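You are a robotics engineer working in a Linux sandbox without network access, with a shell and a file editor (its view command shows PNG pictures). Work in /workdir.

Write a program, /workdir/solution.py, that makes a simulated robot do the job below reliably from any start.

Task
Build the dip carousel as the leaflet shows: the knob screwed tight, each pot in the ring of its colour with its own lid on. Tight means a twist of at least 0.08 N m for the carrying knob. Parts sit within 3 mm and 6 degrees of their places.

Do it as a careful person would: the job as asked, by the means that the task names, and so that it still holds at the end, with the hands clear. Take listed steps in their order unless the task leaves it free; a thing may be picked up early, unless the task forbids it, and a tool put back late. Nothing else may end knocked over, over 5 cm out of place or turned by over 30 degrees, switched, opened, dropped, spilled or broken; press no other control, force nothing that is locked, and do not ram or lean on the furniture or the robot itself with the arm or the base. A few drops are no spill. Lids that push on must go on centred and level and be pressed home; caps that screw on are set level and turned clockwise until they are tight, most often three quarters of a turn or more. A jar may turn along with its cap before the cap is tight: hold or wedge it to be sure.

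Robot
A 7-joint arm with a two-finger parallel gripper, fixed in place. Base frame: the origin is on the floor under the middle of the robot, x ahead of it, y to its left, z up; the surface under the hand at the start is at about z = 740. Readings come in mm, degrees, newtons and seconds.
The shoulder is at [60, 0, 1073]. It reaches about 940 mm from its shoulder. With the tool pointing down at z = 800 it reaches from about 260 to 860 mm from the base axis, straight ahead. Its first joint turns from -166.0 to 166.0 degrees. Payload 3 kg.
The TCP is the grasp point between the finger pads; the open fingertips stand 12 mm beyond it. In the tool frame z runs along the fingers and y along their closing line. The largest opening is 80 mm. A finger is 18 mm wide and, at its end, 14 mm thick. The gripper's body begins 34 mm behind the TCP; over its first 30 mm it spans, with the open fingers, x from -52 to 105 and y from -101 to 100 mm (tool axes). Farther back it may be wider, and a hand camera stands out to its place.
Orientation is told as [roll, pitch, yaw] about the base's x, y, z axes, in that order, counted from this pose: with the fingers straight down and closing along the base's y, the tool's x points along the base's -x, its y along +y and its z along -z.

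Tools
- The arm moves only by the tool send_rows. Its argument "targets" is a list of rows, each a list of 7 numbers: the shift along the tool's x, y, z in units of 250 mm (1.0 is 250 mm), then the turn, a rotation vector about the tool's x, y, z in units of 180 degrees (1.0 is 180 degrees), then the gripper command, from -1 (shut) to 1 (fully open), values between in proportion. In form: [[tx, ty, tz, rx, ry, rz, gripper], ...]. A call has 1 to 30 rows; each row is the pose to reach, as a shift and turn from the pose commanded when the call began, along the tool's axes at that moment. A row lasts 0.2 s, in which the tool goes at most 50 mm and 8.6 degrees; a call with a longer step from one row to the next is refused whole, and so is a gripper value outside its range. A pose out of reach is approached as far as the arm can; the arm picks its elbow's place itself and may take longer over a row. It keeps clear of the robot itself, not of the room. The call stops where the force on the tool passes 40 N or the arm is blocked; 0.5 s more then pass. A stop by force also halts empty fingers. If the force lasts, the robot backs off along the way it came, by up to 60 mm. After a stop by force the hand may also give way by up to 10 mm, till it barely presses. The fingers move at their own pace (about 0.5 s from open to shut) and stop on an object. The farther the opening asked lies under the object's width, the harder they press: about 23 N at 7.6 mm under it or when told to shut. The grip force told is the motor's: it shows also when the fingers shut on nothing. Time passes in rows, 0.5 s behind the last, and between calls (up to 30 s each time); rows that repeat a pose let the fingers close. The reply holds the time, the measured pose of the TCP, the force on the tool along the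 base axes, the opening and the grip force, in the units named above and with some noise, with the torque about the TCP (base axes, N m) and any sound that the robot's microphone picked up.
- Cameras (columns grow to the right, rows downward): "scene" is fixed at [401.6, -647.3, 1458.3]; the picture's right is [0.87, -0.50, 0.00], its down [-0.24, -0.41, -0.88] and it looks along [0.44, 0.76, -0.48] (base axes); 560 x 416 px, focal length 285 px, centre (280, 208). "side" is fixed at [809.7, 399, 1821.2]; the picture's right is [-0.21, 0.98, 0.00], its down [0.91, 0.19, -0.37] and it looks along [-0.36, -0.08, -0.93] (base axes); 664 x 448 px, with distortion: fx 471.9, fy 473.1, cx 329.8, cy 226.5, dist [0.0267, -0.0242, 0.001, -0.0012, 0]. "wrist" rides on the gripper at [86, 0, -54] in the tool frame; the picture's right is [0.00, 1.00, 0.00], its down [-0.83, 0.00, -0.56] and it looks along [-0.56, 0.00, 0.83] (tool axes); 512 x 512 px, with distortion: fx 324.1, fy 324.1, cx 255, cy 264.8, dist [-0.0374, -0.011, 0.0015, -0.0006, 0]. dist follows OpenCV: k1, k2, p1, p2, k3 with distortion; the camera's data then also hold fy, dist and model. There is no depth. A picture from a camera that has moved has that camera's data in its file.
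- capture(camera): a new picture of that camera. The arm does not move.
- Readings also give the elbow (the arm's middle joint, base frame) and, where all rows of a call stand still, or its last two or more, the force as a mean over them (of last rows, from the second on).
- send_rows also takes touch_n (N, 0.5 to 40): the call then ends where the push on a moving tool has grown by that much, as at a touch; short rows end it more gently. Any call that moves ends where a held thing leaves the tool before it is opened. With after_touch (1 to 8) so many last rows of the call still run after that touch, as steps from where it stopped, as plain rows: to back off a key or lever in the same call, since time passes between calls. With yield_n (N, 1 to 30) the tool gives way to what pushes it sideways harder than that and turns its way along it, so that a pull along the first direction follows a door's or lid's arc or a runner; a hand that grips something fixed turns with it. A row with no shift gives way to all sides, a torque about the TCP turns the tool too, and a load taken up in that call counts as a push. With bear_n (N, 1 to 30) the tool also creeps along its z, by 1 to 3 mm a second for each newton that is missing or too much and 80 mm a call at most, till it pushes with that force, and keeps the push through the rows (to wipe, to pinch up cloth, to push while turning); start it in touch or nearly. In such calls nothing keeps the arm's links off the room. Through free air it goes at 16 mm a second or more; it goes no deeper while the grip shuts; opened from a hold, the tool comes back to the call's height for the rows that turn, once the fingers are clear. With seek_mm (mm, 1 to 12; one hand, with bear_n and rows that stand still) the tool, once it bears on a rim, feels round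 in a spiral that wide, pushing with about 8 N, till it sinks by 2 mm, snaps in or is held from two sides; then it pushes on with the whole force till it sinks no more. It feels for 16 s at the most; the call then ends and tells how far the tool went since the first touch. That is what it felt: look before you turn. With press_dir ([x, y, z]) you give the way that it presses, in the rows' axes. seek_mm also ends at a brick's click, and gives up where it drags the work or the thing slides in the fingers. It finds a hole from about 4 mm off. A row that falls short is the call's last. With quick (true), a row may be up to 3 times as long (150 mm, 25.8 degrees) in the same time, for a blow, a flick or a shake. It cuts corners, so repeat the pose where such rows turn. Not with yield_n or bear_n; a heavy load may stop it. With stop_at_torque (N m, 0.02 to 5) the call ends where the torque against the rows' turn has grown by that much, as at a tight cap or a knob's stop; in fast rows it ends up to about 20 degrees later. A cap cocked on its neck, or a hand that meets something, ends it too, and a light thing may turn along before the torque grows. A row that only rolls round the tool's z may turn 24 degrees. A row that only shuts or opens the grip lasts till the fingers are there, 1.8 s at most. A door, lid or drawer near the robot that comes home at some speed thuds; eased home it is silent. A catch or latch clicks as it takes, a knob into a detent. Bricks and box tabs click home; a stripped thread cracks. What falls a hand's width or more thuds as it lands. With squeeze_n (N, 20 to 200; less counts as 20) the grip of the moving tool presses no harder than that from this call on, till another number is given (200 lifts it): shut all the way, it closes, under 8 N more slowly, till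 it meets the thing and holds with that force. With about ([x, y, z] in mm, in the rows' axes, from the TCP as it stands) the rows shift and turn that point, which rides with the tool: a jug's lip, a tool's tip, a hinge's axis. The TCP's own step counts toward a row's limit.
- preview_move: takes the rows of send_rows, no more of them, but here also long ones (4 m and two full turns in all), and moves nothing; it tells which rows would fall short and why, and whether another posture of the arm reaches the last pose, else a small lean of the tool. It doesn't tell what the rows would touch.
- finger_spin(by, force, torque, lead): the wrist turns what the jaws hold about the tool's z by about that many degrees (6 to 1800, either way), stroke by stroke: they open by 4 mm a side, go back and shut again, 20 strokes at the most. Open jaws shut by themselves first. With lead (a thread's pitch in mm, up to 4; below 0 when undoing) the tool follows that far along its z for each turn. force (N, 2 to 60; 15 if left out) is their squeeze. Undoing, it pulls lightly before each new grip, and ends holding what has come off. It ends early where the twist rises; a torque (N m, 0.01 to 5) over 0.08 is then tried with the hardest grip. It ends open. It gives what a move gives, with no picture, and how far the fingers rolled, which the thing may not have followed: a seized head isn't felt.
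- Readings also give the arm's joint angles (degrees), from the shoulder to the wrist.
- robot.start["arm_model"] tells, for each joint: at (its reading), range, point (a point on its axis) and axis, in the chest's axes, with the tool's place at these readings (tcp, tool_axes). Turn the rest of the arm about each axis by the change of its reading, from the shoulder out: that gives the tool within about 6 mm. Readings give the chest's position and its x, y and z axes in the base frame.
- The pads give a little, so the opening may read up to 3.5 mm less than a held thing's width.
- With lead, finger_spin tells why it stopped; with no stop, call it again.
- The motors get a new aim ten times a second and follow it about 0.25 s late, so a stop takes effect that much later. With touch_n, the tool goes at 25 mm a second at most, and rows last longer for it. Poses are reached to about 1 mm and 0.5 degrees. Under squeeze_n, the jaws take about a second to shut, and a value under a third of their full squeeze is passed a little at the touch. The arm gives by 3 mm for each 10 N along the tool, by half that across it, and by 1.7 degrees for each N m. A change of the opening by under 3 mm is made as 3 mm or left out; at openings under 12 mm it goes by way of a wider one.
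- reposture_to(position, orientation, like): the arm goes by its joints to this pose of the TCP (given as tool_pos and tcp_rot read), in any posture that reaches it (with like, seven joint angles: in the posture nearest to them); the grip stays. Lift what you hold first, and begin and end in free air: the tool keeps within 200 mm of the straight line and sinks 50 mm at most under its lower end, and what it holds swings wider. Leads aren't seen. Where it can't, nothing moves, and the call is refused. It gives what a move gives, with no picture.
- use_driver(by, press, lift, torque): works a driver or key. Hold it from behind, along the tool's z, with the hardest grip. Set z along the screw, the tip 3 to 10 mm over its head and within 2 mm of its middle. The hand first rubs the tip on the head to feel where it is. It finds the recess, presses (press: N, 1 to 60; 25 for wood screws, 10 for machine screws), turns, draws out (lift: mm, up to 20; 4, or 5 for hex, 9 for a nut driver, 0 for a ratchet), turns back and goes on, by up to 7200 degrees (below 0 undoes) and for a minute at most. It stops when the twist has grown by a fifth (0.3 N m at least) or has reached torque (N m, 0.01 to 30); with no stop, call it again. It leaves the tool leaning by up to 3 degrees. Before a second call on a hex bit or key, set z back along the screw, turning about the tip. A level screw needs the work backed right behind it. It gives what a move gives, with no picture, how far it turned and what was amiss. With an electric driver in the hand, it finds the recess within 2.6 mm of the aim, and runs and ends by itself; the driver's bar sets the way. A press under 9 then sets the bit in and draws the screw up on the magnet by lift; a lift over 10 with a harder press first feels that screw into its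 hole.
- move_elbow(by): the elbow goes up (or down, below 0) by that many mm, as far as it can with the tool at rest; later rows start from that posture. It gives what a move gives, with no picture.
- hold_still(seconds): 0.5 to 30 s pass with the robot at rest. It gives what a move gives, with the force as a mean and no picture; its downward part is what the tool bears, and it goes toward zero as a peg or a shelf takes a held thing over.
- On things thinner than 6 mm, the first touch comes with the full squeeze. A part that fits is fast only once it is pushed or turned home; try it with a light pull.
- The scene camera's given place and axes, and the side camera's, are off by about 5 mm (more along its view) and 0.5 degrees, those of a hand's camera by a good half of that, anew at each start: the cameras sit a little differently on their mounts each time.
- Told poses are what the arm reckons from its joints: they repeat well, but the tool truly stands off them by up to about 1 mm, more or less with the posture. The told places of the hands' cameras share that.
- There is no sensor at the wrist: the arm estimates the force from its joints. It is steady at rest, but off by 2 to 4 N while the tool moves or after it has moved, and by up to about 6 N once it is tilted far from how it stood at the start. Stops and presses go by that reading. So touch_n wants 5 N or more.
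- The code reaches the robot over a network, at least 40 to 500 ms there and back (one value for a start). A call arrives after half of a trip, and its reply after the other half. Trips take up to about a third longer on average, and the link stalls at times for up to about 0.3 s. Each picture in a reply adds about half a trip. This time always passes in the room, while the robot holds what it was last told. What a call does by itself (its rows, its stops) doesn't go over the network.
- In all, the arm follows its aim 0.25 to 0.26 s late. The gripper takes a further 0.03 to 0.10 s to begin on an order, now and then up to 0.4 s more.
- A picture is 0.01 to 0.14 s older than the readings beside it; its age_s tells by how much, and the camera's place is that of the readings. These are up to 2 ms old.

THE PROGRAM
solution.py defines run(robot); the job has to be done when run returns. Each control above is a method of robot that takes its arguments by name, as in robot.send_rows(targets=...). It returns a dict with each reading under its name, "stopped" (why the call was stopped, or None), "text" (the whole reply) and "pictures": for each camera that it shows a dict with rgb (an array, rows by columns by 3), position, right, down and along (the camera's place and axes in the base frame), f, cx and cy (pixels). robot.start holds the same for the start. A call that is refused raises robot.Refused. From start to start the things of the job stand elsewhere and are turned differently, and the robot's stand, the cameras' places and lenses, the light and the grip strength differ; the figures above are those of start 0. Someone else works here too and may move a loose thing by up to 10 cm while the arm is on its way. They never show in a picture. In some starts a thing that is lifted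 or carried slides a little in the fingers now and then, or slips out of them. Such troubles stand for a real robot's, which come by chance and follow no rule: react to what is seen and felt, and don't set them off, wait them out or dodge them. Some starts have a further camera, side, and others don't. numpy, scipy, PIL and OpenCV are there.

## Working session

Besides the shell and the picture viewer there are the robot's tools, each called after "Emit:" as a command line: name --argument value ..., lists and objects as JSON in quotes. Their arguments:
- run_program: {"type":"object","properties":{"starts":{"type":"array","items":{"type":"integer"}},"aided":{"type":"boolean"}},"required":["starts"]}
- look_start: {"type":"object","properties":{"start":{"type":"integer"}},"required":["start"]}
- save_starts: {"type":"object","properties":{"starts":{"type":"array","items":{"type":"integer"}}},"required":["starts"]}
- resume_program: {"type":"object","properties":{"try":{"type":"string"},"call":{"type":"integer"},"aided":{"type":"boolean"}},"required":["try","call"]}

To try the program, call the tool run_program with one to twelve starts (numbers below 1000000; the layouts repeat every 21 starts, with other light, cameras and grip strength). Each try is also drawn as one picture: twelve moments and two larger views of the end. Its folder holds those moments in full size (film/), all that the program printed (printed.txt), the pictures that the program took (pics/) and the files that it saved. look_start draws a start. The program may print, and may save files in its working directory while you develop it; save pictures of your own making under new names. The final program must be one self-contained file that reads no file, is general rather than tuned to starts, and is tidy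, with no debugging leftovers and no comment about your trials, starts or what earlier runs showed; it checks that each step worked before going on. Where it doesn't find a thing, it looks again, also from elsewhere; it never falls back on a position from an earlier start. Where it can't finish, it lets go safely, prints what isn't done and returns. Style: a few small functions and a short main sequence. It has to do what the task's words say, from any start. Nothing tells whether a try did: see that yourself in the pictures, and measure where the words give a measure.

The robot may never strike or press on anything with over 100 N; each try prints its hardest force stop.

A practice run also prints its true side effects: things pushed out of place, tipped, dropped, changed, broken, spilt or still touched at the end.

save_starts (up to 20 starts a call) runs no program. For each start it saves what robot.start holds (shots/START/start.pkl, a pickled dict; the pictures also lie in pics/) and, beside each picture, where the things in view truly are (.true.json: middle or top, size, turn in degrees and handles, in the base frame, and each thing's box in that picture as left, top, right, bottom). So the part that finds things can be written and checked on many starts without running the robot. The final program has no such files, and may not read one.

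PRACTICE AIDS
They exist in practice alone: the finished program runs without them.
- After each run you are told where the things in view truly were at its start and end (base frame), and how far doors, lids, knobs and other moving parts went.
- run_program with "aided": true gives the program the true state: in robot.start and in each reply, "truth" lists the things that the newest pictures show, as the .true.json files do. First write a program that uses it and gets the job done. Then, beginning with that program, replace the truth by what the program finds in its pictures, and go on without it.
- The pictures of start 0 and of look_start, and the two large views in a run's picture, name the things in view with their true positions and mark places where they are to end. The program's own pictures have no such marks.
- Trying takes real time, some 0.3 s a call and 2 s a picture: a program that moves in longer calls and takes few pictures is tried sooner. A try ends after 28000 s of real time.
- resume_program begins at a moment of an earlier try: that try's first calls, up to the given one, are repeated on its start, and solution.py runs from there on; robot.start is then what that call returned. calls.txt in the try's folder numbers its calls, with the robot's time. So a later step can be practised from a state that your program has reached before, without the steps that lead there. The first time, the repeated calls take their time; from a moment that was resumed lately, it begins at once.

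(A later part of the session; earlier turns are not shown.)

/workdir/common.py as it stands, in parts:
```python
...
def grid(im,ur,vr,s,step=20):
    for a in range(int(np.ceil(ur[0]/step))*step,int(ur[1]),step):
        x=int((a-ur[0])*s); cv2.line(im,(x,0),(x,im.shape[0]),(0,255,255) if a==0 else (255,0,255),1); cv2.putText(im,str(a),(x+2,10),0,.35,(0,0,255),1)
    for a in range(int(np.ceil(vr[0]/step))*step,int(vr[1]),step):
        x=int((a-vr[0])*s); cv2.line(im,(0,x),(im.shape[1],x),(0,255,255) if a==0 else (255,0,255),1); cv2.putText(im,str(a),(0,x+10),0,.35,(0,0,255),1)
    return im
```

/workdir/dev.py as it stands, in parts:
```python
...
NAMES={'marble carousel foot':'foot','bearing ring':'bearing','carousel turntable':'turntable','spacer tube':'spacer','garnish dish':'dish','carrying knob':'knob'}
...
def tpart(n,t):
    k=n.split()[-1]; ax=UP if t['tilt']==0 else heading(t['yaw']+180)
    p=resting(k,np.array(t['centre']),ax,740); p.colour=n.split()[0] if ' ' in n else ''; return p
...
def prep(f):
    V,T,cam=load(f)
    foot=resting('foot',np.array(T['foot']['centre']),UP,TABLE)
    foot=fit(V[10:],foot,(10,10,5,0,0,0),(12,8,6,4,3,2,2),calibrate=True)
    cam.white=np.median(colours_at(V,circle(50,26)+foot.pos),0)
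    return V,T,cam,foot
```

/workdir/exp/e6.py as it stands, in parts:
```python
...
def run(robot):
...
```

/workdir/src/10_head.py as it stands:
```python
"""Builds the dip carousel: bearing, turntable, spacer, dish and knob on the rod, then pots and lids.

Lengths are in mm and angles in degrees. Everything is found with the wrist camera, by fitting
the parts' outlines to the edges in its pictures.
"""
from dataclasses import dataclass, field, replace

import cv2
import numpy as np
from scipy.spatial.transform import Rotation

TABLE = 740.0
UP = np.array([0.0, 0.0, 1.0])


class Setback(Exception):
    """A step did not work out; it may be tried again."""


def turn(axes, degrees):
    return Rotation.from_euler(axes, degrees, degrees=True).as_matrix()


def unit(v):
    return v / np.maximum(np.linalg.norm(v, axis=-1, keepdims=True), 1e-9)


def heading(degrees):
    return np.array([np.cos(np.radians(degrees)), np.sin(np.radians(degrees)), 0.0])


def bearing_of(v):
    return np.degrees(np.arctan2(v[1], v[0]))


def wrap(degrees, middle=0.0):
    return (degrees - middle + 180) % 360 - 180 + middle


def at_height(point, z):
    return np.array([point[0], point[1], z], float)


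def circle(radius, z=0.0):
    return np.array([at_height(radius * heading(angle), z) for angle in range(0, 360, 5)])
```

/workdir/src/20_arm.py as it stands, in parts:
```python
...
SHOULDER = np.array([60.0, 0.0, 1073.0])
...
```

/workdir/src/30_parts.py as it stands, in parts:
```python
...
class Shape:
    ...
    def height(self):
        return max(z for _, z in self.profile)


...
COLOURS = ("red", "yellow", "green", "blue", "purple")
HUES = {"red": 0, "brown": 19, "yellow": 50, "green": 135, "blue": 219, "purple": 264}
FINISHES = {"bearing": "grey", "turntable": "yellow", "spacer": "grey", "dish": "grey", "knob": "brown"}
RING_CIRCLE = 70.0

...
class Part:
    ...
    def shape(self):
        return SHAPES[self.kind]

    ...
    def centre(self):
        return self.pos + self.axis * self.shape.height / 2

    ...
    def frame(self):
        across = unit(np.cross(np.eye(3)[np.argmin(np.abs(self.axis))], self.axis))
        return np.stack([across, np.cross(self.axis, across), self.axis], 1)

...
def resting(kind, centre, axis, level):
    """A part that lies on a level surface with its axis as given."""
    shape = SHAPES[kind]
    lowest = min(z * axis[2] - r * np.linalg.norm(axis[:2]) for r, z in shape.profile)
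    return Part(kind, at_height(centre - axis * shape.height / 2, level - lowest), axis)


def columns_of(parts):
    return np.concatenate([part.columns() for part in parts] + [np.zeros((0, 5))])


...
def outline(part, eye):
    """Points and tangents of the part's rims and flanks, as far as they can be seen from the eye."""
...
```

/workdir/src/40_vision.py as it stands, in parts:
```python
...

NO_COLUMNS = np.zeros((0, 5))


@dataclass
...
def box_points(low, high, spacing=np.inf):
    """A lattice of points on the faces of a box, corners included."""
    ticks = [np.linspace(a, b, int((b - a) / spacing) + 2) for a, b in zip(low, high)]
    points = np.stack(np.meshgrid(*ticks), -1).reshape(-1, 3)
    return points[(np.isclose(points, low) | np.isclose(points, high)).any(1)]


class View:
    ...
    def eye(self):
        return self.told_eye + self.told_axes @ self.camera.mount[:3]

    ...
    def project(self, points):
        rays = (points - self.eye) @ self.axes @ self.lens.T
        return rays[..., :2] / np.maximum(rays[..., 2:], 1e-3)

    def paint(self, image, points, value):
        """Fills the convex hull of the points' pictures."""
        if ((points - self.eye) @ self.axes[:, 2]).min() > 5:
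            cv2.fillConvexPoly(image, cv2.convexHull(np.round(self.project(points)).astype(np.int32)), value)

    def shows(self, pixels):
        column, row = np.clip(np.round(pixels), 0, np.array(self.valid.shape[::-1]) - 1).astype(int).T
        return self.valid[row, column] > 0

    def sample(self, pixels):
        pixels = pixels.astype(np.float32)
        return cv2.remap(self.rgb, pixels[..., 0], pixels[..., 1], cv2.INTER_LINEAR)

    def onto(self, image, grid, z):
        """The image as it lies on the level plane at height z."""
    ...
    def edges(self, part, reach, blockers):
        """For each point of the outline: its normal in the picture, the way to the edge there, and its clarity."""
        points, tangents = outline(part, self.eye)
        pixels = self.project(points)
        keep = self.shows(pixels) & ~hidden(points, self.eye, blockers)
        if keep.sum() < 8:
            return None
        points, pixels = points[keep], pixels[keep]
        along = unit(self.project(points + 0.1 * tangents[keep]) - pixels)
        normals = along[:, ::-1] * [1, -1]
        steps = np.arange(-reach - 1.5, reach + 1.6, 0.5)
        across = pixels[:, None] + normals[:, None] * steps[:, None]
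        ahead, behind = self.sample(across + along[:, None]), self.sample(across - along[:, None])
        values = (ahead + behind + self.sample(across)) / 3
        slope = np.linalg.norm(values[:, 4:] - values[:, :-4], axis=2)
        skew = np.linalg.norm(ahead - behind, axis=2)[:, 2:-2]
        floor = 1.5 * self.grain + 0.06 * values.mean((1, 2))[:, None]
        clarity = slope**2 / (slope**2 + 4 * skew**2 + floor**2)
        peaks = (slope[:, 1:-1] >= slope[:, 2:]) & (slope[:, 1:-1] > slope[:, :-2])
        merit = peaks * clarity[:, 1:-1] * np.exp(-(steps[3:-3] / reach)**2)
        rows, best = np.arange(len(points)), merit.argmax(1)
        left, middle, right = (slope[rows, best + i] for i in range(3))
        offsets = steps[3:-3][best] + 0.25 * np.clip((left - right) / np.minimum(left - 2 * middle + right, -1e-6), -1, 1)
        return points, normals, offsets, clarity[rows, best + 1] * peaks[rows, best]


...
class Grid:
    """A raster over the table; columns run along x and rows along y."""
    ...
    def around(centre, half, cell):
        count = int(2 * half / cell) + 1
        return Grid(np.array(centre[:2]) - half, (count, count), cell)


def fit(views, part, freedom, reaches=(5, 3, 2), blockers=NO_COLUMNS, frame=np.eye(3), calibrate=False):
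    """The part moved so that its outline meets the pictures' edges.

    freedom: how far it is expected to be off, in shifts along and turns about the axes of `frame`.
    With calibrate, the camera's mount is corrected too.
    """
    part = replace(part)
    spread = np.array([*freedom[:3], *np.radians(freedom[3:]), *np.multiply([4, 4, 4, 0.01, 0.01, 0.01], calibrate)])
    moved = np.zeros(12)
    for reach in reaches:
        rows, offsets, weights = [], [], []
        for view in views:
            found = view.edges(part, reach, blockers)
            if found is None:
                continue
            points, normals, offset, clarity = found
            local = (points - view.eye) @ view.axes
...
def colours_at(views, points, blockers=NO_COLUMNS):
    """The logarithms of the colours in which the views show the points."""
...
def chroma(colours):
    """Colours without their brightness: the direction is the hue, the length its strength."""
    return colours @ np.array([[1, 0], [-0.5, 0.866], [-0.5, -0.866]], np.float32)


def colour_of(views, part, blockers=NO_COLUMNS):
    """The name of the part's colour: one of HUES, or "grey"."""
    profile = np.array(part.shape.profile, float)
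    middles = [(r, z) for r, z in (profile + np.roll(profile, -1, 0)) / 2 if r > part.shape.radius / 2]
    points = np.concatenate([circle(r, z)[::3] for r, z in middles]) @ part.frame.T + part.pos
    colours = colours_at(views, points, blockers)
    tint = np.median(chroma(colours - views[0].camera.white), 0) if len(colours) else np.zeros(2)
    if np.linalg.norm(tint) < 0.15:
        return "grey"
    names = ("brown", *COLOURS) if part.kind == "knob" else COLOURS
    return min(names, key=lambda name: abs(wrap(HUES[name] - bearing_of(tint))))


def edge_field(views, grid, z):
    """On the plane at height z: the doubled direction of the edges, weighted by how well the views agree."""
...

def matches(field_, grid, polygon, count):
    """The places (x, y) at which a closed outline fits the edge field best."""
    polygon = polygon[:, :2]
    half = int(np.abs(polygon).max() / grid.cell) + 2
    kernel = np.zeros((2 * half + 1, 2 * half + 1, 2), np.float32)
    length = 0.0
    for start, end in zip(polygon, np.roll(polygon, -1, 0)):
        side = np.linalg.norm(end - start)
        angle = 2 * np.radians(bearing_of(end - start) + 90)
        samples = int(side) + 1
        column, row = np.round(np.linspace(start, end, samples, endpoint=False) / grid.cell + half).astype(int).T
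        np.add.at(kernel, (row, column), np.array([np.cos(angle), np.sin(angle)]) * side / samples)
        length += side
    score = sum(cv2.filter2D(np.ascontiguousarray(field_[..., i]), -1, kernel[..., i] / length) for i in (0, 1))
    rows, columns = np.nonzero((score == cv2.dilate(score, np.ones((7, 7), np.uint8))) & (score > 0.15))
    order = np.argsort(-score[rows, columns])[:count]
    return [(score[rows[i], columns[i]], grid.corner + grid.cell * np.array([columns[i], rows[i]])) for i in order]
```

```bash
cd /workdir; python - <<'E'
s=open('src/40_vision.py').read()
a=s.index('def matches(')
s=s[:a]+'''def matches(views, grid, model, fields):
    """Scores and copies of the model at the places where its outline, seen from above, meets the edges."""
    points, tangents = outline(model, model.centre + 1e5 * UP)
    z = 4 * round(np.median(points[:, 2]) / 4)
    keep = np.abs(points[:, 2] - z) < 9
    if z not in fields:
        fields[z] = edge_field(views, grid, z)
    cells = np.round(points[keep, :2] / grid.cell).astype(int)
    half = np.abs(cells).max()
    angles = 2 * np.arctan2(tangents[keep, 0], -tangents[keep, 1])
    kernels = np.zeros((2, 2 * half + 1, 2 * half + 1), np.float32)
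    for kernel, weights in zip(kernels, (np.cos(angles), np.sin(angles))):
        np.add.at(kernel, tuple((cells + half).T[::-1]), weights / len(cells))
    score = sum(cv2.filter2D(np.ascontiguousarray(fields[z][..., i]), -1, kernels[i]) for i in (0, 1))
    rows, columns = np.nonzero((score == cv2.dilate(score, np.ones((7, 7), np.uint8))) & (score > 0.12))
    return [(score[row, column], replace(model, pos=model.pos + grid.point(column, row, 0)))
            for row, column in zip(rows, columns)]


def candidates(views, grid, stances, level, blockers):
    """For each stance (kind, lean), the likeliest places, fitted and with their colour checked."""
    fields, found = {}, []
    for kind, lean in stances:
        lying = lean % 180 > 0
        models = [resting(kind, np.zeros(3), turn("yz", [lean, angle]) @ UP, level)
                  for angle in (range(0, 360, 20) if lying else [0])]
        ranked = sorted((m for model in models for m in matches(views, grid, model, fields)), key=lambda m: -m[0])
        for _, part in ranked[:int(np.clip(grid.size[0] / 15, 6, 24))]:
            part = fit(views, part, (5, 5, 0, 0, 0, 15 * lying), blockers=blockers)
            colour = colour_of(views, part, blockers)
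            if kind in FINISHES and FINISHES[kind] in (colour, "any"):
                found.append(part)
            elif kind not in FINISHES and colour in COLOURS:
                found.append(replace(part, colour=colour))
    return found


def detect(views, grid, stances, level=TABLE, blockers=NO_COLUMNS):
    """The parts that the views show in the given stances, by name; of rivals, the clearest is taken."""
    parts = {}
    for part in sorted(candidates(views, grid, stances, level, blockers), key=lambda part: -part.support):
        apart = all(np.linalg.norm((part.centre - other.centre)[:2]) > 0.8 * (part.shape.radius + other.shape.radius)
                    for other in parts.values())
        if part.support > CLEAR and apart:
            parts.setdefault(part.name, part)
    return parts


'''
s=s.replace('''        return Grid(np.array(centre[:2]) - half, (count, count), cell)
''','''        return Grid(np.array(centre[:2]) - half, (count, count), cell)

    def point(self, column, row, z):
        return at_height(self.corner + self.cell * np.array([column, row]), z)
''')
s=s.replace('''NO_COLUMNS = np.zeros((0, 5))
''','''NO_COLUMNS = np.zeros((0, 5))
CLEAR = 0.3   # the least support with which a part counts as seen
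''')
s=s.replace('''        points, tangents = outline(part, self.eye)
        pixels = self.project(points)
        keep''','''        if not self.shows(self.project(box_points(*(part.centre + side * part.shape.radius for side in (-1, 1))))).any():
            return None
        points, tangents = outline(part, self.eye)
        pixels = self.project(points)
        keep''') if 0 else s
open('src/40_vision.py','w').write(s)
s=open('src/30_parts.py').read()
s=s.replace('''FINISHES = {"bearing"''','''FINISHES = {"foot": "any", "bearing"''')
open('src/30_parts.py','w').write(s)
E
cat > t4.py <<'E'
from dev import *
import sys
ST=[(k,0) for k in ('bearing','turntable','spacer','dish','knob','pot','lid')]+[('knob',90)]
for f in sorted(glob.glob(sys.argv[1])):
    V,T,cam,foot=prep(f); t0=time.time()
    g=Grid.around(foot.pos-[100,0,0],620,2.5); out=[]
    C=candidates(V,g,ST,TABLE,foot.columns()); t1=time.time()
    TP={n:tpart(n,t) for n,t in T.items() if n in NAMES.values()}
    good={}; bad=[]
    for c in C:
        t=TP[c.name]
        if np.linalg.norm(c.centre-t.centre)<5 and c.axis@t.axis>.95: good[c.name]=max(good.get(c.name,0),c.support)
        else:
            near=min(T,key=lambda n:np.linalg.norm(c.centre[:2]-T[n]['centre'][:2])); bad.append((round(c.support,2),c.name,round(c.lean),near,round(np.linalg.norm(c.centre[:2]-T[near]['centre'][:2]))))
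    print(f[9:16],round(t1-t0,1),len(good),' '.join(f"{n[:1]+n.split()[-1][:3]}:{s:.2f}" for n,s in good.items()))
    print('     ',sorted(bad,reverse=True)[:5])
E
python t4.py 'runs/011_*/shots.pkl'
```

```text
start42 17.1 14 bbea:0.73 ttur:0.72 sspa:0.61 ddis:0.56 rpot:0.61 gpot:0.61 ypot:0.68 ppot:0.57 bpot:0.53 blid:0.59 ylid:0.63 rlid:0.58 plid:0.59 glid:0.57
      [(0.46, 'yellow lid', 0, 'turntable', 72), (0.46, 'yellow lid', 0, 'turntable', 71), (0.41, 'yellow lid', 0, 'turntable', 68), (0.4, 'yellow lid', 0, 'turntable', 73), (0.4, 'spacer', 0, 'wheel knob', 1)]
start44 22.5 14 bbea:0.73 ttur:0.80 sspa:0.68 ddis:0.69 gpot:0.65 rpot:0.62 ypot:0.66 bpot:0.69 ppot:0.65 rlid:0.70 ylid:0.65 blid:0.64 glid:0.65 plid:0.61
      [(0.51, 'yellow lid', 0, 'turntable', 71), (0.5, 'yellow lid', 0, 'turntable', 71), (0.49, 'yellow lid', 0, 'turntable', 69), (0.48, 'yellow lid', 0, 'turntable', 69), (0.47, 'yellow lid', 0, 'turntable', 70)]
start46 17.9 14 bbea:0.80 ttur:0.81 sspa:0.66 ddis:0.65 ypot:0.70 gpot:0.63 bpot:0.67 ppot:0.67 rpot:0.63 ylid:0.73 rlid:0.64 plid:0.62 blid:0.60 glid:0.60
      [(0.49, 'yellow lid', 0, 'turntable', 69), (0.46, 'yellow lid', 0, 'turntable', 72), (0.46, 'yellow lid', 0, 'turntable', 68), (0.42, 'yellow lid', 0, 'turntable', 72), (0.41, 'yellow lid', 0, 'turntable', 71)]
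start48 13.7 14 bbea:0.64 ttur:0.70 sspa:0.52 ddis:0.56 ypot:0.59 gpot:0.51 bpot:0.47 rpot:0.57 ppot:0.45 ylid:0.63 glid:0.56 rlid:0.52 blid:0.50 plid:0.49
      [(0.53, 'yellow lid', 0, 'turntable', 73), (0.49, 'yellow lid', 0, 'turntable', 72), (0.48, 'yellow lid', 0, 'turntable', 70), (0.43, 'yellow lid', 0, 'turntable', 70), (0.43, 'yellow lid', 0, 'turntable', 68)]
start50 15.5 14 bbea:0.61 ttur:0.71 sspa:0.50 ddis:0.60 ypot:0.73 rpot:0.58 bpot:0.57 ppot:0.55 gpot:0.56 ylid:0.64 rlid:0.51 blid:0.49 plid:0.48 glid:0.52
      [(0.46, 'yellow lid', 0, 'turntable', 67), (0.43, 'yellow lid', 0, 'turntable', 70), (0.4, 'yellow lid', 0, 'turntable', 71), (0.4, 'yellow lid', 0, 'turntable', 69), (0.38, 'yellow lid', 0, 'turntable', 72)]
start53 23.1 15 bbea:0.55 ttur:0.66 sspa:0.42 ddis:0.50 kkno:0.40 rpot:0.55 ypot:0.46 gpot:0.51 bpot:0.49 ppot:0.50 ylid:0.57 plid:0.41 blid:0.45 rlid:0.43 glid:0.37
      [(0.46, 'yellow lid', 0, 'turntable', 68), (0.41, 'yellow lid', 0, 'turntable', 72), (0.41, 'yellow lid', 0, 'turntable', 68), (0.39, 'yellow lid', 0, 'turntable', 72), (0.38, 'yellow lid', 0, 'turntable', 74)]
start58 15.9 13 bbea:0.67 ttur:0.71 sspa:0.57 ypot:0.67 rpot:0.67 gpot:0.63 ppot:0.62 bpot:0.68 ylid:0.60 rlid:0.56 blid:0.54 plid:0.51 glid:0.53
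      [(0.43, 'yellow lid', 0, 'turntable', 69), (0.42, 'yellow lid', 0, 'turntable', 70), (0.42, 'yellow lid', 0, 'turntable', 69), (0.39, 'yellow lid', 0, 'turntable', 71), (0.38, 'green lid', 0, 'green pot', 4)]
```

```bash
cd /workdir; cat > t5.py <<'E'
from dev import *
m=resting('knob',np.zeros(3),heading(0),TABLE)
P,Tn=outline(m,m.centre+1e5*UP); print(np.round(np.sort(P[:,2])-740),np.median(P[:,2]))
V,T,cam,foot=prep('runs/011_start58/shots.pkl')
g=Grid.around(foot.pos-[100,0,0],620,2.5)
t=tpart('dish',T['dish']); ms=sorted(matches(V,g,resting('dish',np.zeros(3),UP,TABLE),{}),key=lambda m:-m[0])
for i,(s,p) in enumerate(ms[:30]):
    if np.linalg.norm(p.centre-t.centre)<10: q=fit(V,p,(5,5,0,0,0,0)); print(i,s,q.support,colour_of(V,q))
t=tpart('knob',T['knob']); F={}
ms=sorted([m for a in range(0,360,20) for m in matches(V,g,resting('knob',np.zeros(3),heading(a),TABLE),F)],key=lambda m:-m[0])
for i,(s,p) in enumerate(ms[:300]):
    if np.linalg.norm(p.centre-t.centre)<10: q=fit(V,p,(5,5,0,0,0,15)); print(i,s,q.support,colour_of(V,q),q.axis@t.axis)
import cProfile,pstats
cProfile.run("candidates(V,g,[('pot',0),('dish',0)],TABLE,foot.columns())",'/tmp/p'); pstats.Stats('/tmp/p').sort_stats('cumtime').print_stats(12)
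E
python t5.py | cut -c1-150
```

```text
[15. 15. 16. 16. 16. 16. 16. 16. 16. 16. 16. 16. 16. 16. 16. 16. 16. 16.
 16. 16. 16. 16. 16. 16. 16. 16. 16. 16. 16. 16. 16. 16. 18. 18. 19. 19.
 19. 19. 19. 19. 19. 19. 20. 20. 21. 21. 21. 21. 21. 21. 21. 21. 22. 22.
 23. 23. 23. 23. 24. 24. 24. 24. 24. 24. 25. 25. 25. 25. 25. 25. 26. 26.
 26. 26. 26. 26. 26. 26. 26. 26. 27. 27. 27. 27. 28. 28. 28. 28. 29. 29.
 29. 29. 30. 30. 30. 30. 31. 31. 31. 31. 32. 32. 32. 32.] 761.8203697558669
54 0.30849367 0.18611601054306276 brown -0.18060236087761314
180 0.2583882 0.1571302833634109 brown 0.1112686072798447
211 0.25102764 0.1562862845750097 brown -0.2051937417614856
222 0.2493557 0.1739231187397933 brown 0.03353388335241252
252 0.2450349 0.16252754307449022 brown 0.2045931131024292
Sun Dec 27 00:39:17 2026    /tmp/p

         2109698 function calls (2109678 primitive calls) in 4.834 seconds

   Ordered by: cumulative time
   List reduced from 241 to 12 due to restriction <12>

   ncalls  tottime  percall  cumtime  percall filename:lineno(function)
        1    0.000    0.000    4.834    4.834 {built-in method builtins.exec}
        1    0.000    0.000    4.834    4.834 <string>:1(<module>)
        1    0.001    0.001    4.833    4.833 <string>:562(candidates)
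       48    0.089    0.002    4.209    0.088 <string>:448(fit)
     2880    0.266    0.000    3.888    0.001 <string>:406(edges)
     2882    0.974    0.000    2.635    0.001 <string>:282(outline)
       48    0.002    0.000    0.933    0.019 <string>:488(support)
      768    0.002    0.000    0.929    0.001 <string>:490(<genexpr>)
     2930    0.031    0.000    0.445    0.000 <string>:243(frame)
22748/22736    0.012    0.000    0.430    0.000 {built-in method builtins.sorted}
      337    0.000    0.000    0.418    0.001 <string>:569(<genexpr>)
```

```bash
cd /workdir; python - <<'E'
s=open('src/40_vision.py').read()
a=s.index('def matches('); b=s.index('def candidates(')
s=s[:a]+'''def silhouette(part):
    """The part's contour as seen from above, as a closed polygon at one height."""
    rims = [part.shape.profile[i] for i in part.shape.rims]
    if abs(part.axis[2]) > 0.5:
        radius, z = max(rims, key=lambda rim: (rim[0], rim[1] * part.axis[2]))
        return circle(radius) + part.pos + z * part.axis
    across = unit(np.cross(UP, part.axis))
    return part.pos + np.array([z * part.axis + side * r * across for side in (1, -1) for r, z in rims[::side]])


def matches(views, grid, model, fields):
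    """Scores and copies of the model at the places where its silhouette meets the edges."""
    polygon = silhouette(model)
    z = round(polygon[:, 2].mean())
    if z not in fields:
        fields[z] = edge_field(views, grid, z)
    half = int(np.abs(polygon[:, :2]).max() / grid.cell) + 2
    kernel = np.zeros((2 * half + 1, 2 * half + 1, 2), np.float32)
    for start, end in zip(polygon, np.roll(polygon, -1, 0)):
        side = np.linalg.norm(end - start)
        cells = np.round(np.linspace(start, end, int(side) + 1, endpoint=False) / grid.cell + half).astype(int)
        np.add.at(kernel, (cells[:, 1], cells[:, 0]), -heading(2 * bearing_of(end - start))[:2] * side / len(cells))
    kernel /= np.linalg.norm(kernel, axis=2).sum()
    score = sum(cv2.filter2D(np.ascontiguousarray(fields[z][..., i]), -1, kernel[..., i]) for i in (0, 1))
    rows, columns = np.nonzero((score == cv2.dilate(score, np.ones((7, 7), np.uint8))) & (score > 0.2))
    return [(score[row, column], replace(model, pos=model.pos + grid.point(column, row, 0)))
            for row, column in zip(rows, columns)]


'''+s[b:]
s=s.replace('''        for _, part in ranked[:int(np.clip(grid.size[0] / 15, 6, 24))]:
            part = fit(views, part, (5, 5, 0, 0, 0, 15 * lying), blockers=blockers)
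            colour = colour_of(views, part, blockers)
            if kind in FINISHES and FINISHES[kind] in (colour, "any"):
                found.append(part)
            elif kind not in FINISHES and colour in COLOURS:
                found.append(replace(part, colour=colour))
''','''        for _, part in ranked[:int(np.clip(grid.size[0] / 15, 6, 24))]:
            colour = colour_of(views, part, blockers)
            if FINISHES[kind] is None or colour in FINISHES[kind]:
                part.colour = colour if FINISHES[kind] is COLOURS else ""
                found.append(fit(views, part, (5, 5, 0, 0, 0, 15 * lying), blockers=blockers))
''')
s=s.replace('''    part = replace(part)
    spread''','''    part = replace(part)
    views = [view for view in views if view.frames(part)]
    spread''')
s=s.replace('''    def sample(self, pixels):''','''    def frames(self, part):
        """Whether some of the part may be in the picture."""
        ray = (part.centre - self.eye) @ self.axes
        return ray[2] > 0 and np.abs(ray[:2]).max() < 0.8 * ray[2] + 1.3 * part.shape.radius

    def sample(self, pixels):''')
s=s.replace('''    names = ("brown", *COLOURS) if part.kind == "knob" else COLOURS
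''','''    names = HUES if part.kind == "knob" else COLOURS
''')
open('src/40_vision.py','w').write(s)
s=open('src/30_parts.py').read()
a=s.index('FINISHES'); b=s.index('RING_CIRCLE = ')
s=s[:a]+'''FINISHES = {"foot": None, "bearing": ("grey",), "turntable": ("yellow",), "spacer": ("grey",), "dish": ("grey",),
            "knob": ("brown",), "pot": COLOURS, "lid": COLOURS, "ring": COLOURS}
'''+s[b:]
s=s.replace('''        across = unit(np.cross(np.eye(3)[np.argmin(np.abs(self.axis))], self.axis))
        return np.stack([across, np.cross(self.axis, across), self.axis], 1)''','''        return turn("yz", [self.lean, bearing_of(self.axis)])''')
open('src/30_parts.py','w').write(s)
s=open('src/10_head.py').read()
s=s.replace('''    return np.array([at_height(radius * heading(angle), z) for angle in range(0, 360, 5)])''','''    angle = np.radians(np.arange(0, 360, 5))
    return np.stack([radius * np.cos(angle), radius * np.sin(angle), 0 * angle + z], 1)''')
open('src/10_head.py','w').write(s)
E
python t4.py 'runs/011_*/shots.pkl'
```

```text
start42 6.8 15 bbea:0.73 ttur:0.72 sspa:0.61 ddis:0.56 rpot:0.61 ypot:0.68 gpot:0.61 bpot:0.53 ppot:0.58 blid:0.59 ylid:0.64 rlid:0.58 plid:0.59 glid:0.56 kkno:0.46
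      [(0.48, 'yellow lid', 0, 'turntable', 72), (0.45, 'yellow lid', 0, 'turntable', 71), (0.41, 'yellow lid', 0, 'turntable', 68), (0.4, 'yellow lid', 0, 'turntable', 74), (0.4, 'yellow lid', 0, 'turntable', 68)]
start44 4.7 15 bbea:0.72 ttur:0.80 sspa:0.68 ddis:0.69 gpot:0.65 rpot:0.62 ypot:0.66 bpot:0.70 ppot:0.65 rlid:0.70 ylid:0.66 blid:0.64 glid:0.65 plid:0.61 kkno:0.49
      [(0.51, 'yellow lid', 0, 'turntable', 71), (0.5, 'yellow lid', 0, 'turntable', 71), (0.49, 'yellow lid', 0, 'turntable', 69), (0.48, 'yellow lid', 0, 'turntable', 69), (0.46, 'yellow lid', 0, 'turntable', 70)]
start46 5.2 15 bbea:0.80 ttur:0.81 sspa:0.66 ddis:0.65 ypot:0.70 bpot:0.67 ppot:0.67 rpot:0.63 gpot:0.63 ylid:0.73 rlid:0.65 blid:0.61 glid:0.60 plid:0.62 kkno:0.49
      [(0.48, 'yellow lid', 0, 'turntable', 69), (0.46, 'yellow lid', 0, 'turntable', 71), (0.46, 'yellow lid', 0, 'turntable', 68), (0.4, 'yellow lid', 0, 'turntable', 71), (0.39, 'dish', 0, 'turntable', 70)]
start48 4.1 15 bbea:0.64 ttur:0.71 sspa:0.52 ddis:0.56 ypot:0.59 bpot:0.47 gpot:0.51 rpot:0.57 ppot:0.45 ylid:0.63 glid:0.56 rlid:0.52 blid:0.50 plid:0.49 kkno:0.39
      [(0.53, 'yellow lid', 0, 'turntable', 73), (0.49, 'yellow lid', 0, 'turntable', 72), (0.49, 'yellow lid', 0, 'turntable', 70), (0.46, 'green lid', 0, 'juice pan', 216), (0.43, 'yellow lid', 0, 'turntable', 69)]
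start50 3.9 15 bbea:0.62 ttur:0.72 sspa:0.50 ddis:0.60 ypot:0.73 rpot:0.59 bpot:0.57 ppot:0.55 gpot:0.56 ylid:0.65 rlid:0.53 glid:0.53 blid:0.50 plid:0.49 kkno:0.45
      [(0.45, 'yellow lid', 0, 'turntable', 68), (0.43, 'yellow lid', 0, 'turntable', 70), (0.41, 'yellow lid', 0, 'turntable', 71), (0.4, 'yellow lid', 0, 'turntable', 69), (0.38, 'yellow lid', 0, 'turntable', 72)]
start53 4.1 15 bbea:0.56 ttur:0.67 sspa:0.45 ddis:0.50 kkno:0.41 rpot:0.56 ypot:0.47 bpot:0.49 gpot:0.51 ppot:0.50 ylid:0.58 plid:0.40 rlid:0.44 blid:0.44 glid:0.37
      [(0.46, 'yellow lid', 0, 'turntable', 69), (0.41, 'yellow lid', 0, 'turntable', 71), (0.4, 'yellow lid', 0, 'turntable', 68), (0.38, 'yellow lid', 0, 'turntable', 74), (0.38, 'yellow lid', 0, 'turntable', 71)]
start58 4.2 15 bbea:0.67 ttur:0.70 sspa:0.58 ddis:0.61 ypot:0.67 gpot:0.63 rpot:0.67 ppot:0.61 bpot:0.68 ylid:0.60 rlid:0.57 plid:0.51 blid:0.54 glid:0.53 kkno:0.52
      [(0.43, 'yellow lid', 0, 'turntable', 69), (0.43, 'yellow lid', 0, 'turntable', 69), (0.42, 'red lid', 0, 'turntable', 70), (0.4, 'yellow lid', 0, 'turntable', 70), (0.38, 'yellow lid', 0, 'turntable', 70)]
```

```bash
cd /workdir; cat > t6.py <<'E'
from dev import *
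import sys
from scipy import ndimage
def bare(view,table):
    logs=np.log(cv2.GaussianBlur(view.rgb,(0,0),1.2)+8)
    off=logs-table
    slope=np.hypot(*np.gradient(logs.mean(2)))
    b=off.mean(2)
    like=(np.linalg.norm(chroma(off),axis=2)<0.05)&(b>-0.7)&(b<0.5)&(slope<0.03)
    return cv2.morphologyEx(like.astype(np.uint8)*view.valid,cv2.MORPH_OPEN,np.ones((5,5),np.uint8))
if __name__=='__main__':
    V,T,cam,foot=prep(sys.argv[1])
    table=np.median(colours_at(V,np.r_[circle(110),circle(135)]+foot.pos),0)
    ims=[]
    for v in V:
        m=bare(v,table); im=v.rgb[:,:,::-1].copy(); im[m>0]=im[m>0]*[1,.4,1]
        ims.append(cv2.resize(im.astype(np.uint8),(384,384),interpolation=cv2.INTER_AREA))
    cv2.imwrite('v/m.png',np.vstack([np.hstack(ims[i:i+5]) for i in range(0,10,5)]))
E
python t6.py runs/011_start53/shots.pkl
```

```text
(no output)
```

View /workdir/v/m.png

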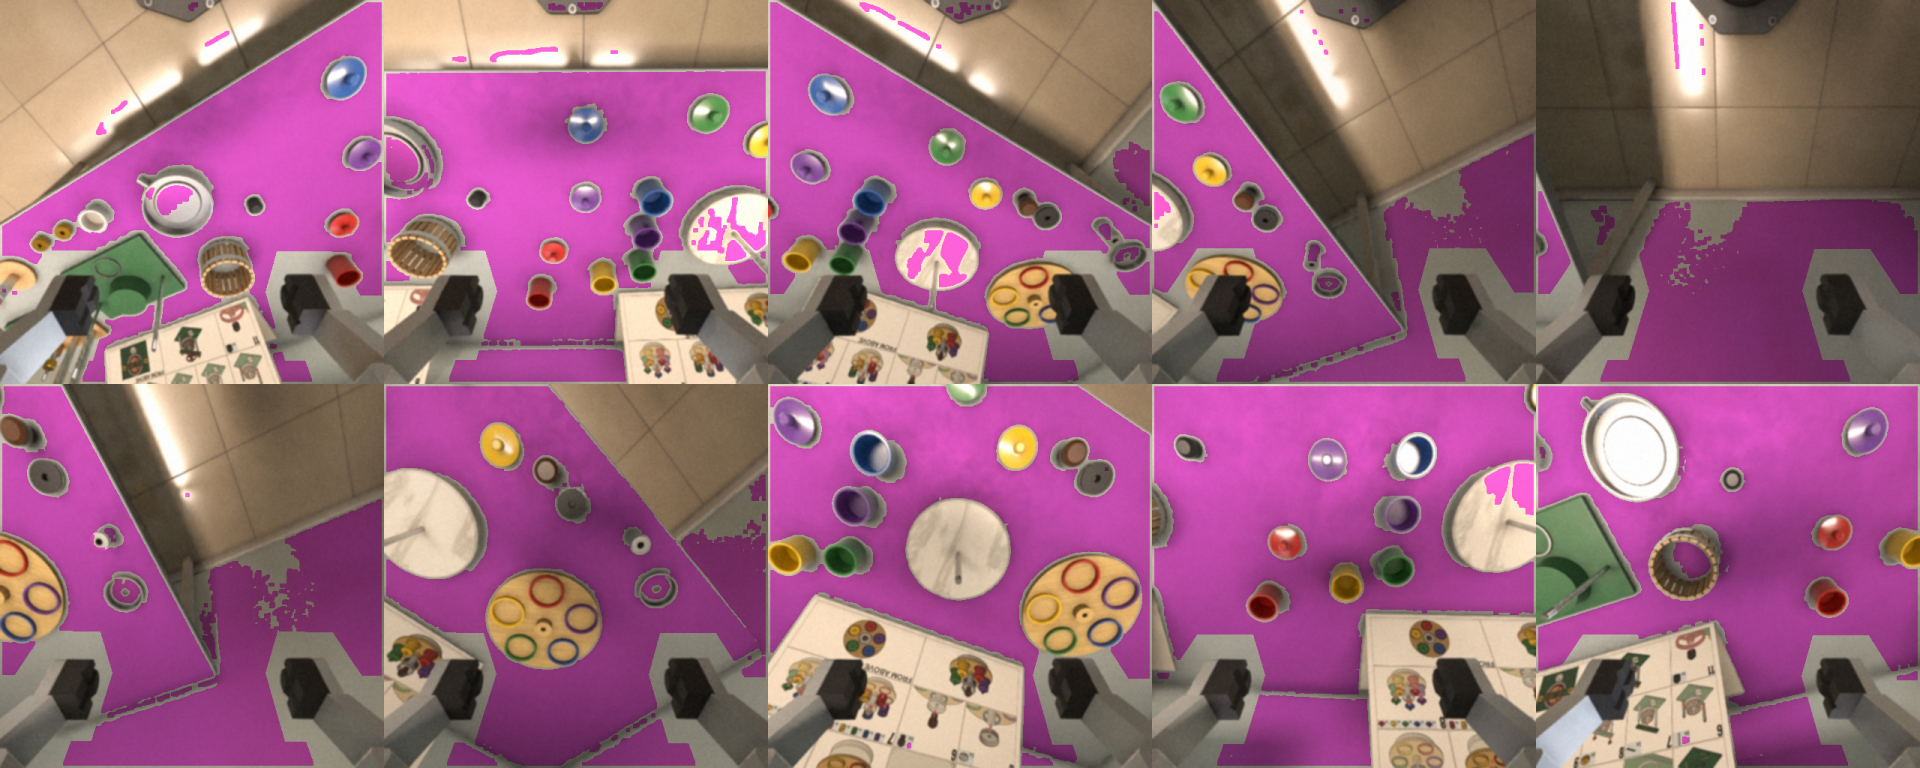

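```bash
cd /workdir; cat > src/50_room.py <<'E'
# ---------------------------------------------------------------- room to move

LOOKOUT = 1060.0   # the height from which the table is surveyed


def bare(view, table_colour, parts):
    """Where a view shows nothing but the table or a known part."""
    shade = np.log(cv2.GaussianBlur(view.rgb, (0, 0), 1.2) + 8) - table_colour
    bright = shade.mean(2)
    plain = ((np.linalg.norm(chroma(shade), axis=2) < 0.045) & (bright > -0.7) & (bright < 0.5)
             & (np.hypot(*np.gradient(bright)) < 0.03) & (view.valid > 0))
    labels, _ = ndimage.label(ndimage.binary_opening(plain, np.ones((5, 5))))
    mask = cv2.dilate(((np.bincount(labels.ravel())[labels] > 2500) & plain).astype(np.uint8), np.ones((5, 5)))
    for x, y, radius, bottom, top in columns_of(parts):
        view.paint(mask, np.r_[circle(radius + 14, bottom), circle(radius + 6, top + 4)] + [x, y, 0], 1)
    return mask * view.valid


class Clutter:
    """Everything on the table that is no part of the carousel: the space that no view shows to be empty."""

    def __init__(self, views, parts, foot):
        self.grid = grid = Grid.around(foot.pos, 760, 8.0)
        table_colour = np.median(colours_at(views, np.r_[circle(110), circle(135)] + foot.pos), 0)
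        masks = [255 * bare(view, table_colour, parts) for view in views]
        levels = np.arange(TABLE, LOOKOUT - 50, grid.cell)
        empty = np.array([np.any([view.onto(mask, grid, z) > 200 for view, mask in zip(views, masks) if view.eye[2] > z + 20],
                                 0) for z in levels])
        x, y = np.moveaxis(grid.corner + grid.cell * np.indices(grid.size).T - SHOULDER[:2], -1, 0)
        sector, distance = np.degrees(np.arctan2(y, x)).astype(int) // 2 + 90, np.hypot(x, y)
        table_edge = ndimage.minimum(np.where(empty[0], distance, np.inf), sector, np.arange(181))
        empty |= distance < table_edge[sector] + 15
        self.heights = ndimage.grey_opening(np.cumprod(~empty, 0).sum(0), 2)
        solid = np.arange(len(levels) + 14)[:, None, None] < self.heights
        self.distances = ndimage.distance_transform_edt(~solid) - ndimage.distance_transform_edt(solid)

    def clearance(self, points):
        cells = (points - self.grid.point(0, 0, TABLE))[..., ::-1] / self.grid.cell
        return self.grid.cell * ndimage.map_coordinates(self.distances, np.moveaxis(cells, -1, 0), order=1, mode="nearest")


E
sed -i 's/^from scipy.spatial.transform import Rotation/from scipy import ndimage\nfrom scipy.spatial.transform import Rotation/' src/10_head.py
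cat > t7.py <<'E'
from dev import *
import sys
ims=[]
for f in sorted(glob.glob('runs/011_*/shots.pkl'))[:6]:
    V,T,cam,foot=prep(f)
    P=[tpart(n,t) for n,t in T.items() if n in NAMES.values()]
    t0=time.time(); C=Clutter(V,P,foot); print(time.time()-t0)
    im=cv2.resize(cv2.applyColorMap((C.heights*7).astype(np.uint8),cv2.COLORMAP_JET),None,fx=3,fy=3,interpolation=cv2.INTER_NEAREST)
    px=lambda p:tuple(np.round(((np.array(p[:2])-C.grid.corner)/8+.5)*3).astype(int))
    for p in P: cv2.circle(im,px(p.centre),int(p.shape.radius*3/8),(255,255,255),1)
    for n,t in T.items():
        if n not in NAMES.values():
            b=cv2.boxPoints((tuple(t['centre'][:2]),tuple(t['size'][:2]),t['yaw'])); cv2.polylines(im,[np.array([px(q) for q in b])],True,(255,0,255))
    cv2.circle(im,px(SHOULDER),6,(0,0,0),-1)
    ims.append(im)
cv2.imwrite('v/m.png',np.vstack([np.hstack(ims[:3]),np.hstack(ims[3:])]))
E
python t7.py
```

```text
1.9158432483673096
1.4733760356903076
1.2033567428588867
1.3981916904449463
1.430762767791748
1.4244966506958008
```

View /workdir/v/m.png

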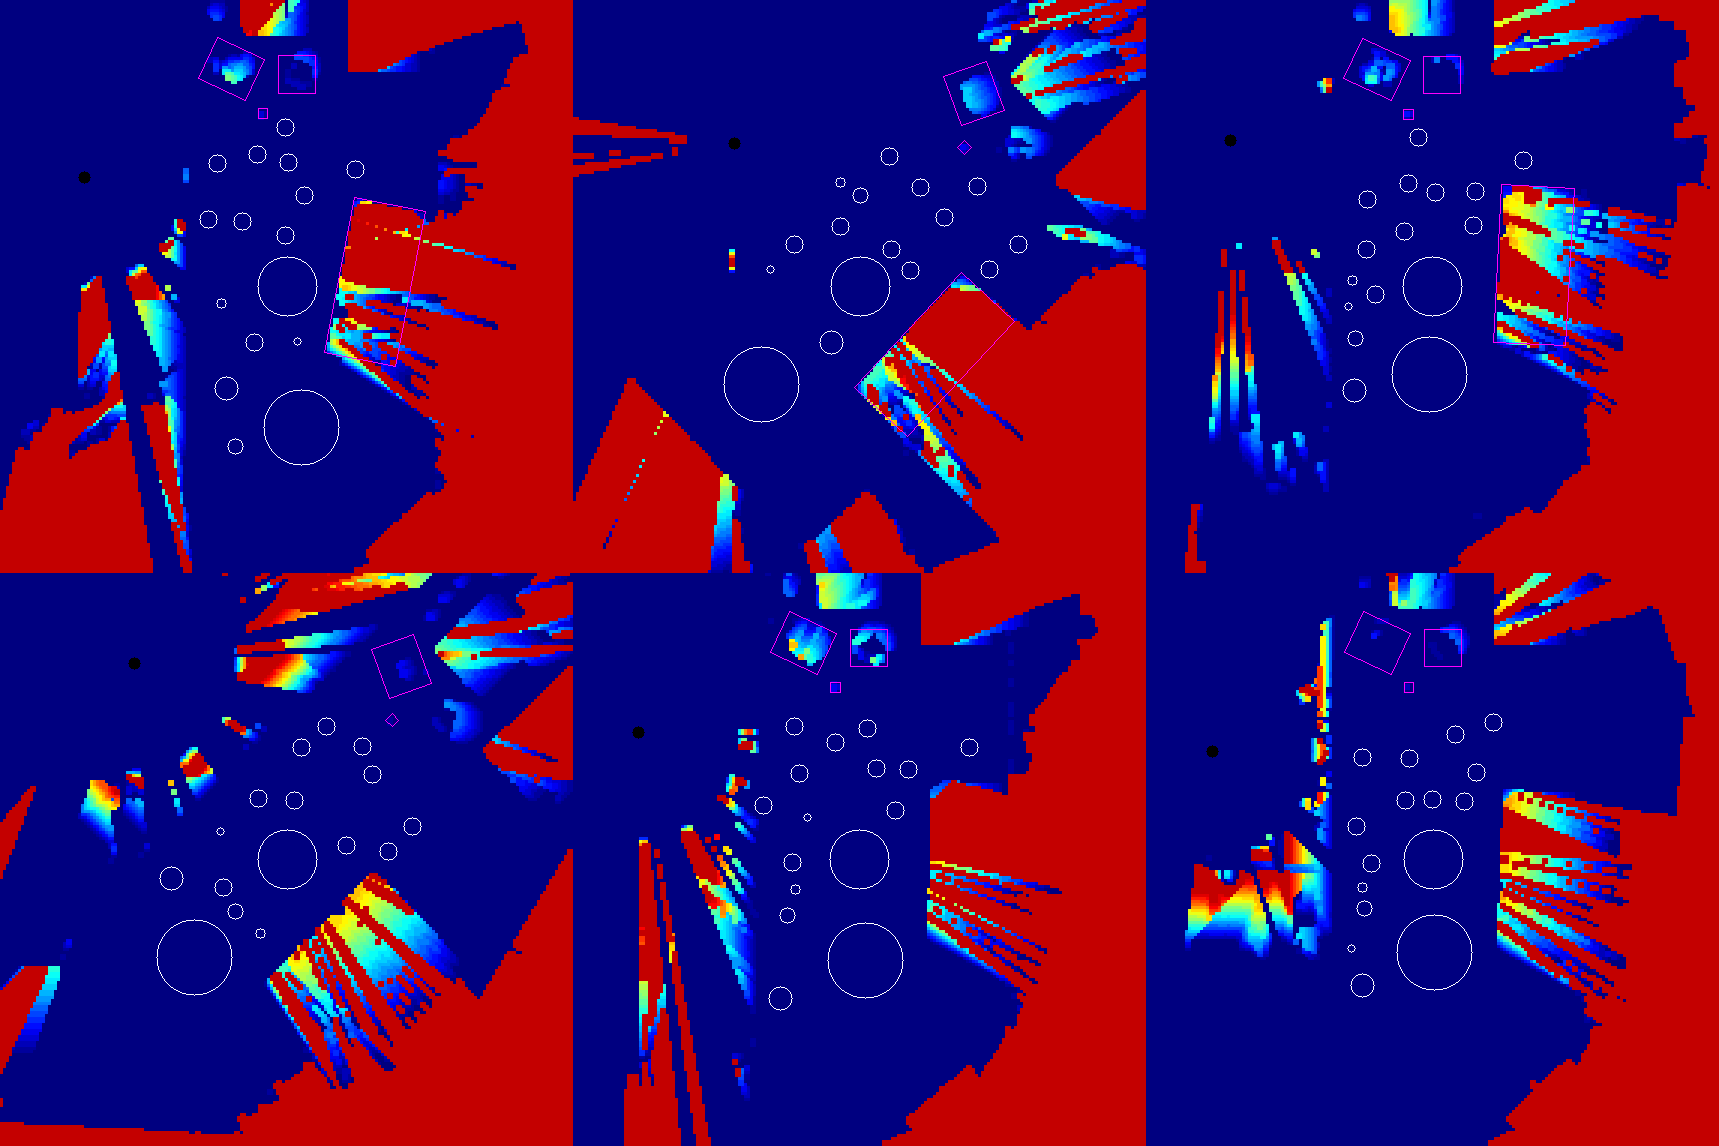

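```bash
cd /workdir; cat > src/50_room.py <<'E'
# ---------------------------------------------------------------- room to move

LOOKOUT = 1060.0   # the height from which the table is surveyed


def large_patches(mask, width, area):
    labels, _ = ndimage.label(ndimage.binary_opening(mask, np.ones((width, width))))
    return (np.bincount(labels.ravel())[labels] > area) & (labels > 0)


def bare(view, table_colour):
    """Where a view shows nothing but the table."""
    shade = np.log(cv2.GaussianBlur(view.rgb, (0, 0), 1.2) + 8) - table_colour
    bright = shade.mean(2)
    plain = ((np.linalg.norm(chroma(shade), axis=2) < 0.045) & (bright > -0.7) & (bright < 0.5)
             & (np.hypot(*np.gradient(bright)) < 0.03) & (view.valid > 0))
    return 255 * ndimage.binary_dilation(large_patches(plain, 5, 2500)).astype(np.uint8)


class Clutter:
    """What stands on the table besides the parts: the space that no view shows to be empty."""

    def __init__(self, views, parts, foot):
        self.grid = grid = Grid.around(foot.pos, 760, 8.0)
        table_colour = np.median(colours_at(views, np.r_[circle(110), circle(135)] + foot.pos), 0)
        levels = np.arange(TABLE, LOOKOUT - 50, grid.cell)
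        empty = np.zeros((len(levels), *grid.size), bool)
        for view in views:
            mask = bare(view, table_colour)
            empty |= np.array([view.onto(mask, grid, z) > 200 for z in levels])
        heights = ndimage.grey_opening(np.cumprod(~empty, 0).sum(0), 2) * self.past_edge(empty[0])
        places = grid.corner + grid.cell * np.indices(grid.size).T
        for x, y, radius, _, top in columns_of(parts):
            gap = np.linalg.norm(places - [x, y], axis=2) - radius
            heights[(gap < 12) | ((gap < 60) & (TABLE + grid.cell * heights < top + 12))] = 0
        self.heights = heights
        solid = np.arange(len(levels) + 14)[:, None, None] < heights
        self.distances = ndimage.distance_transform_edt(~solid) - ndimage.distance_transform_edt(solid)

    def past_edge(self, table):
        """The cells that lie beyond the table's near edge, as seen from the robot."""
        table = ndimage.binary_erosion(large_patches(table, 7, 2500), iterations=3)
        robot = ((SHOULDER[:2] - self.grid.corner) / self.grid.cell)[::-1]
        return np.any([ndimage.affine_transform(table, [share, share], robot * (1 - share), order=0)
                       for share in np.linspace(0.3, 1, 50)], 0)

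    def clearance(self, points):
        cells = np.moveaxis(points - self.grid.point(0, 0, TABLE), -1, 0)[::-1] / self.grid.cell
        return self.grid.cell * ndimage.map_coordinates(self.distances, cells, order=1, mode="nearest")


E
python t7.py
```

```text
1.6359777450561523
1.036719799041748
1.1064257621765137
0.9906609058380127
1.0003089904785156
0.928431510925293
```

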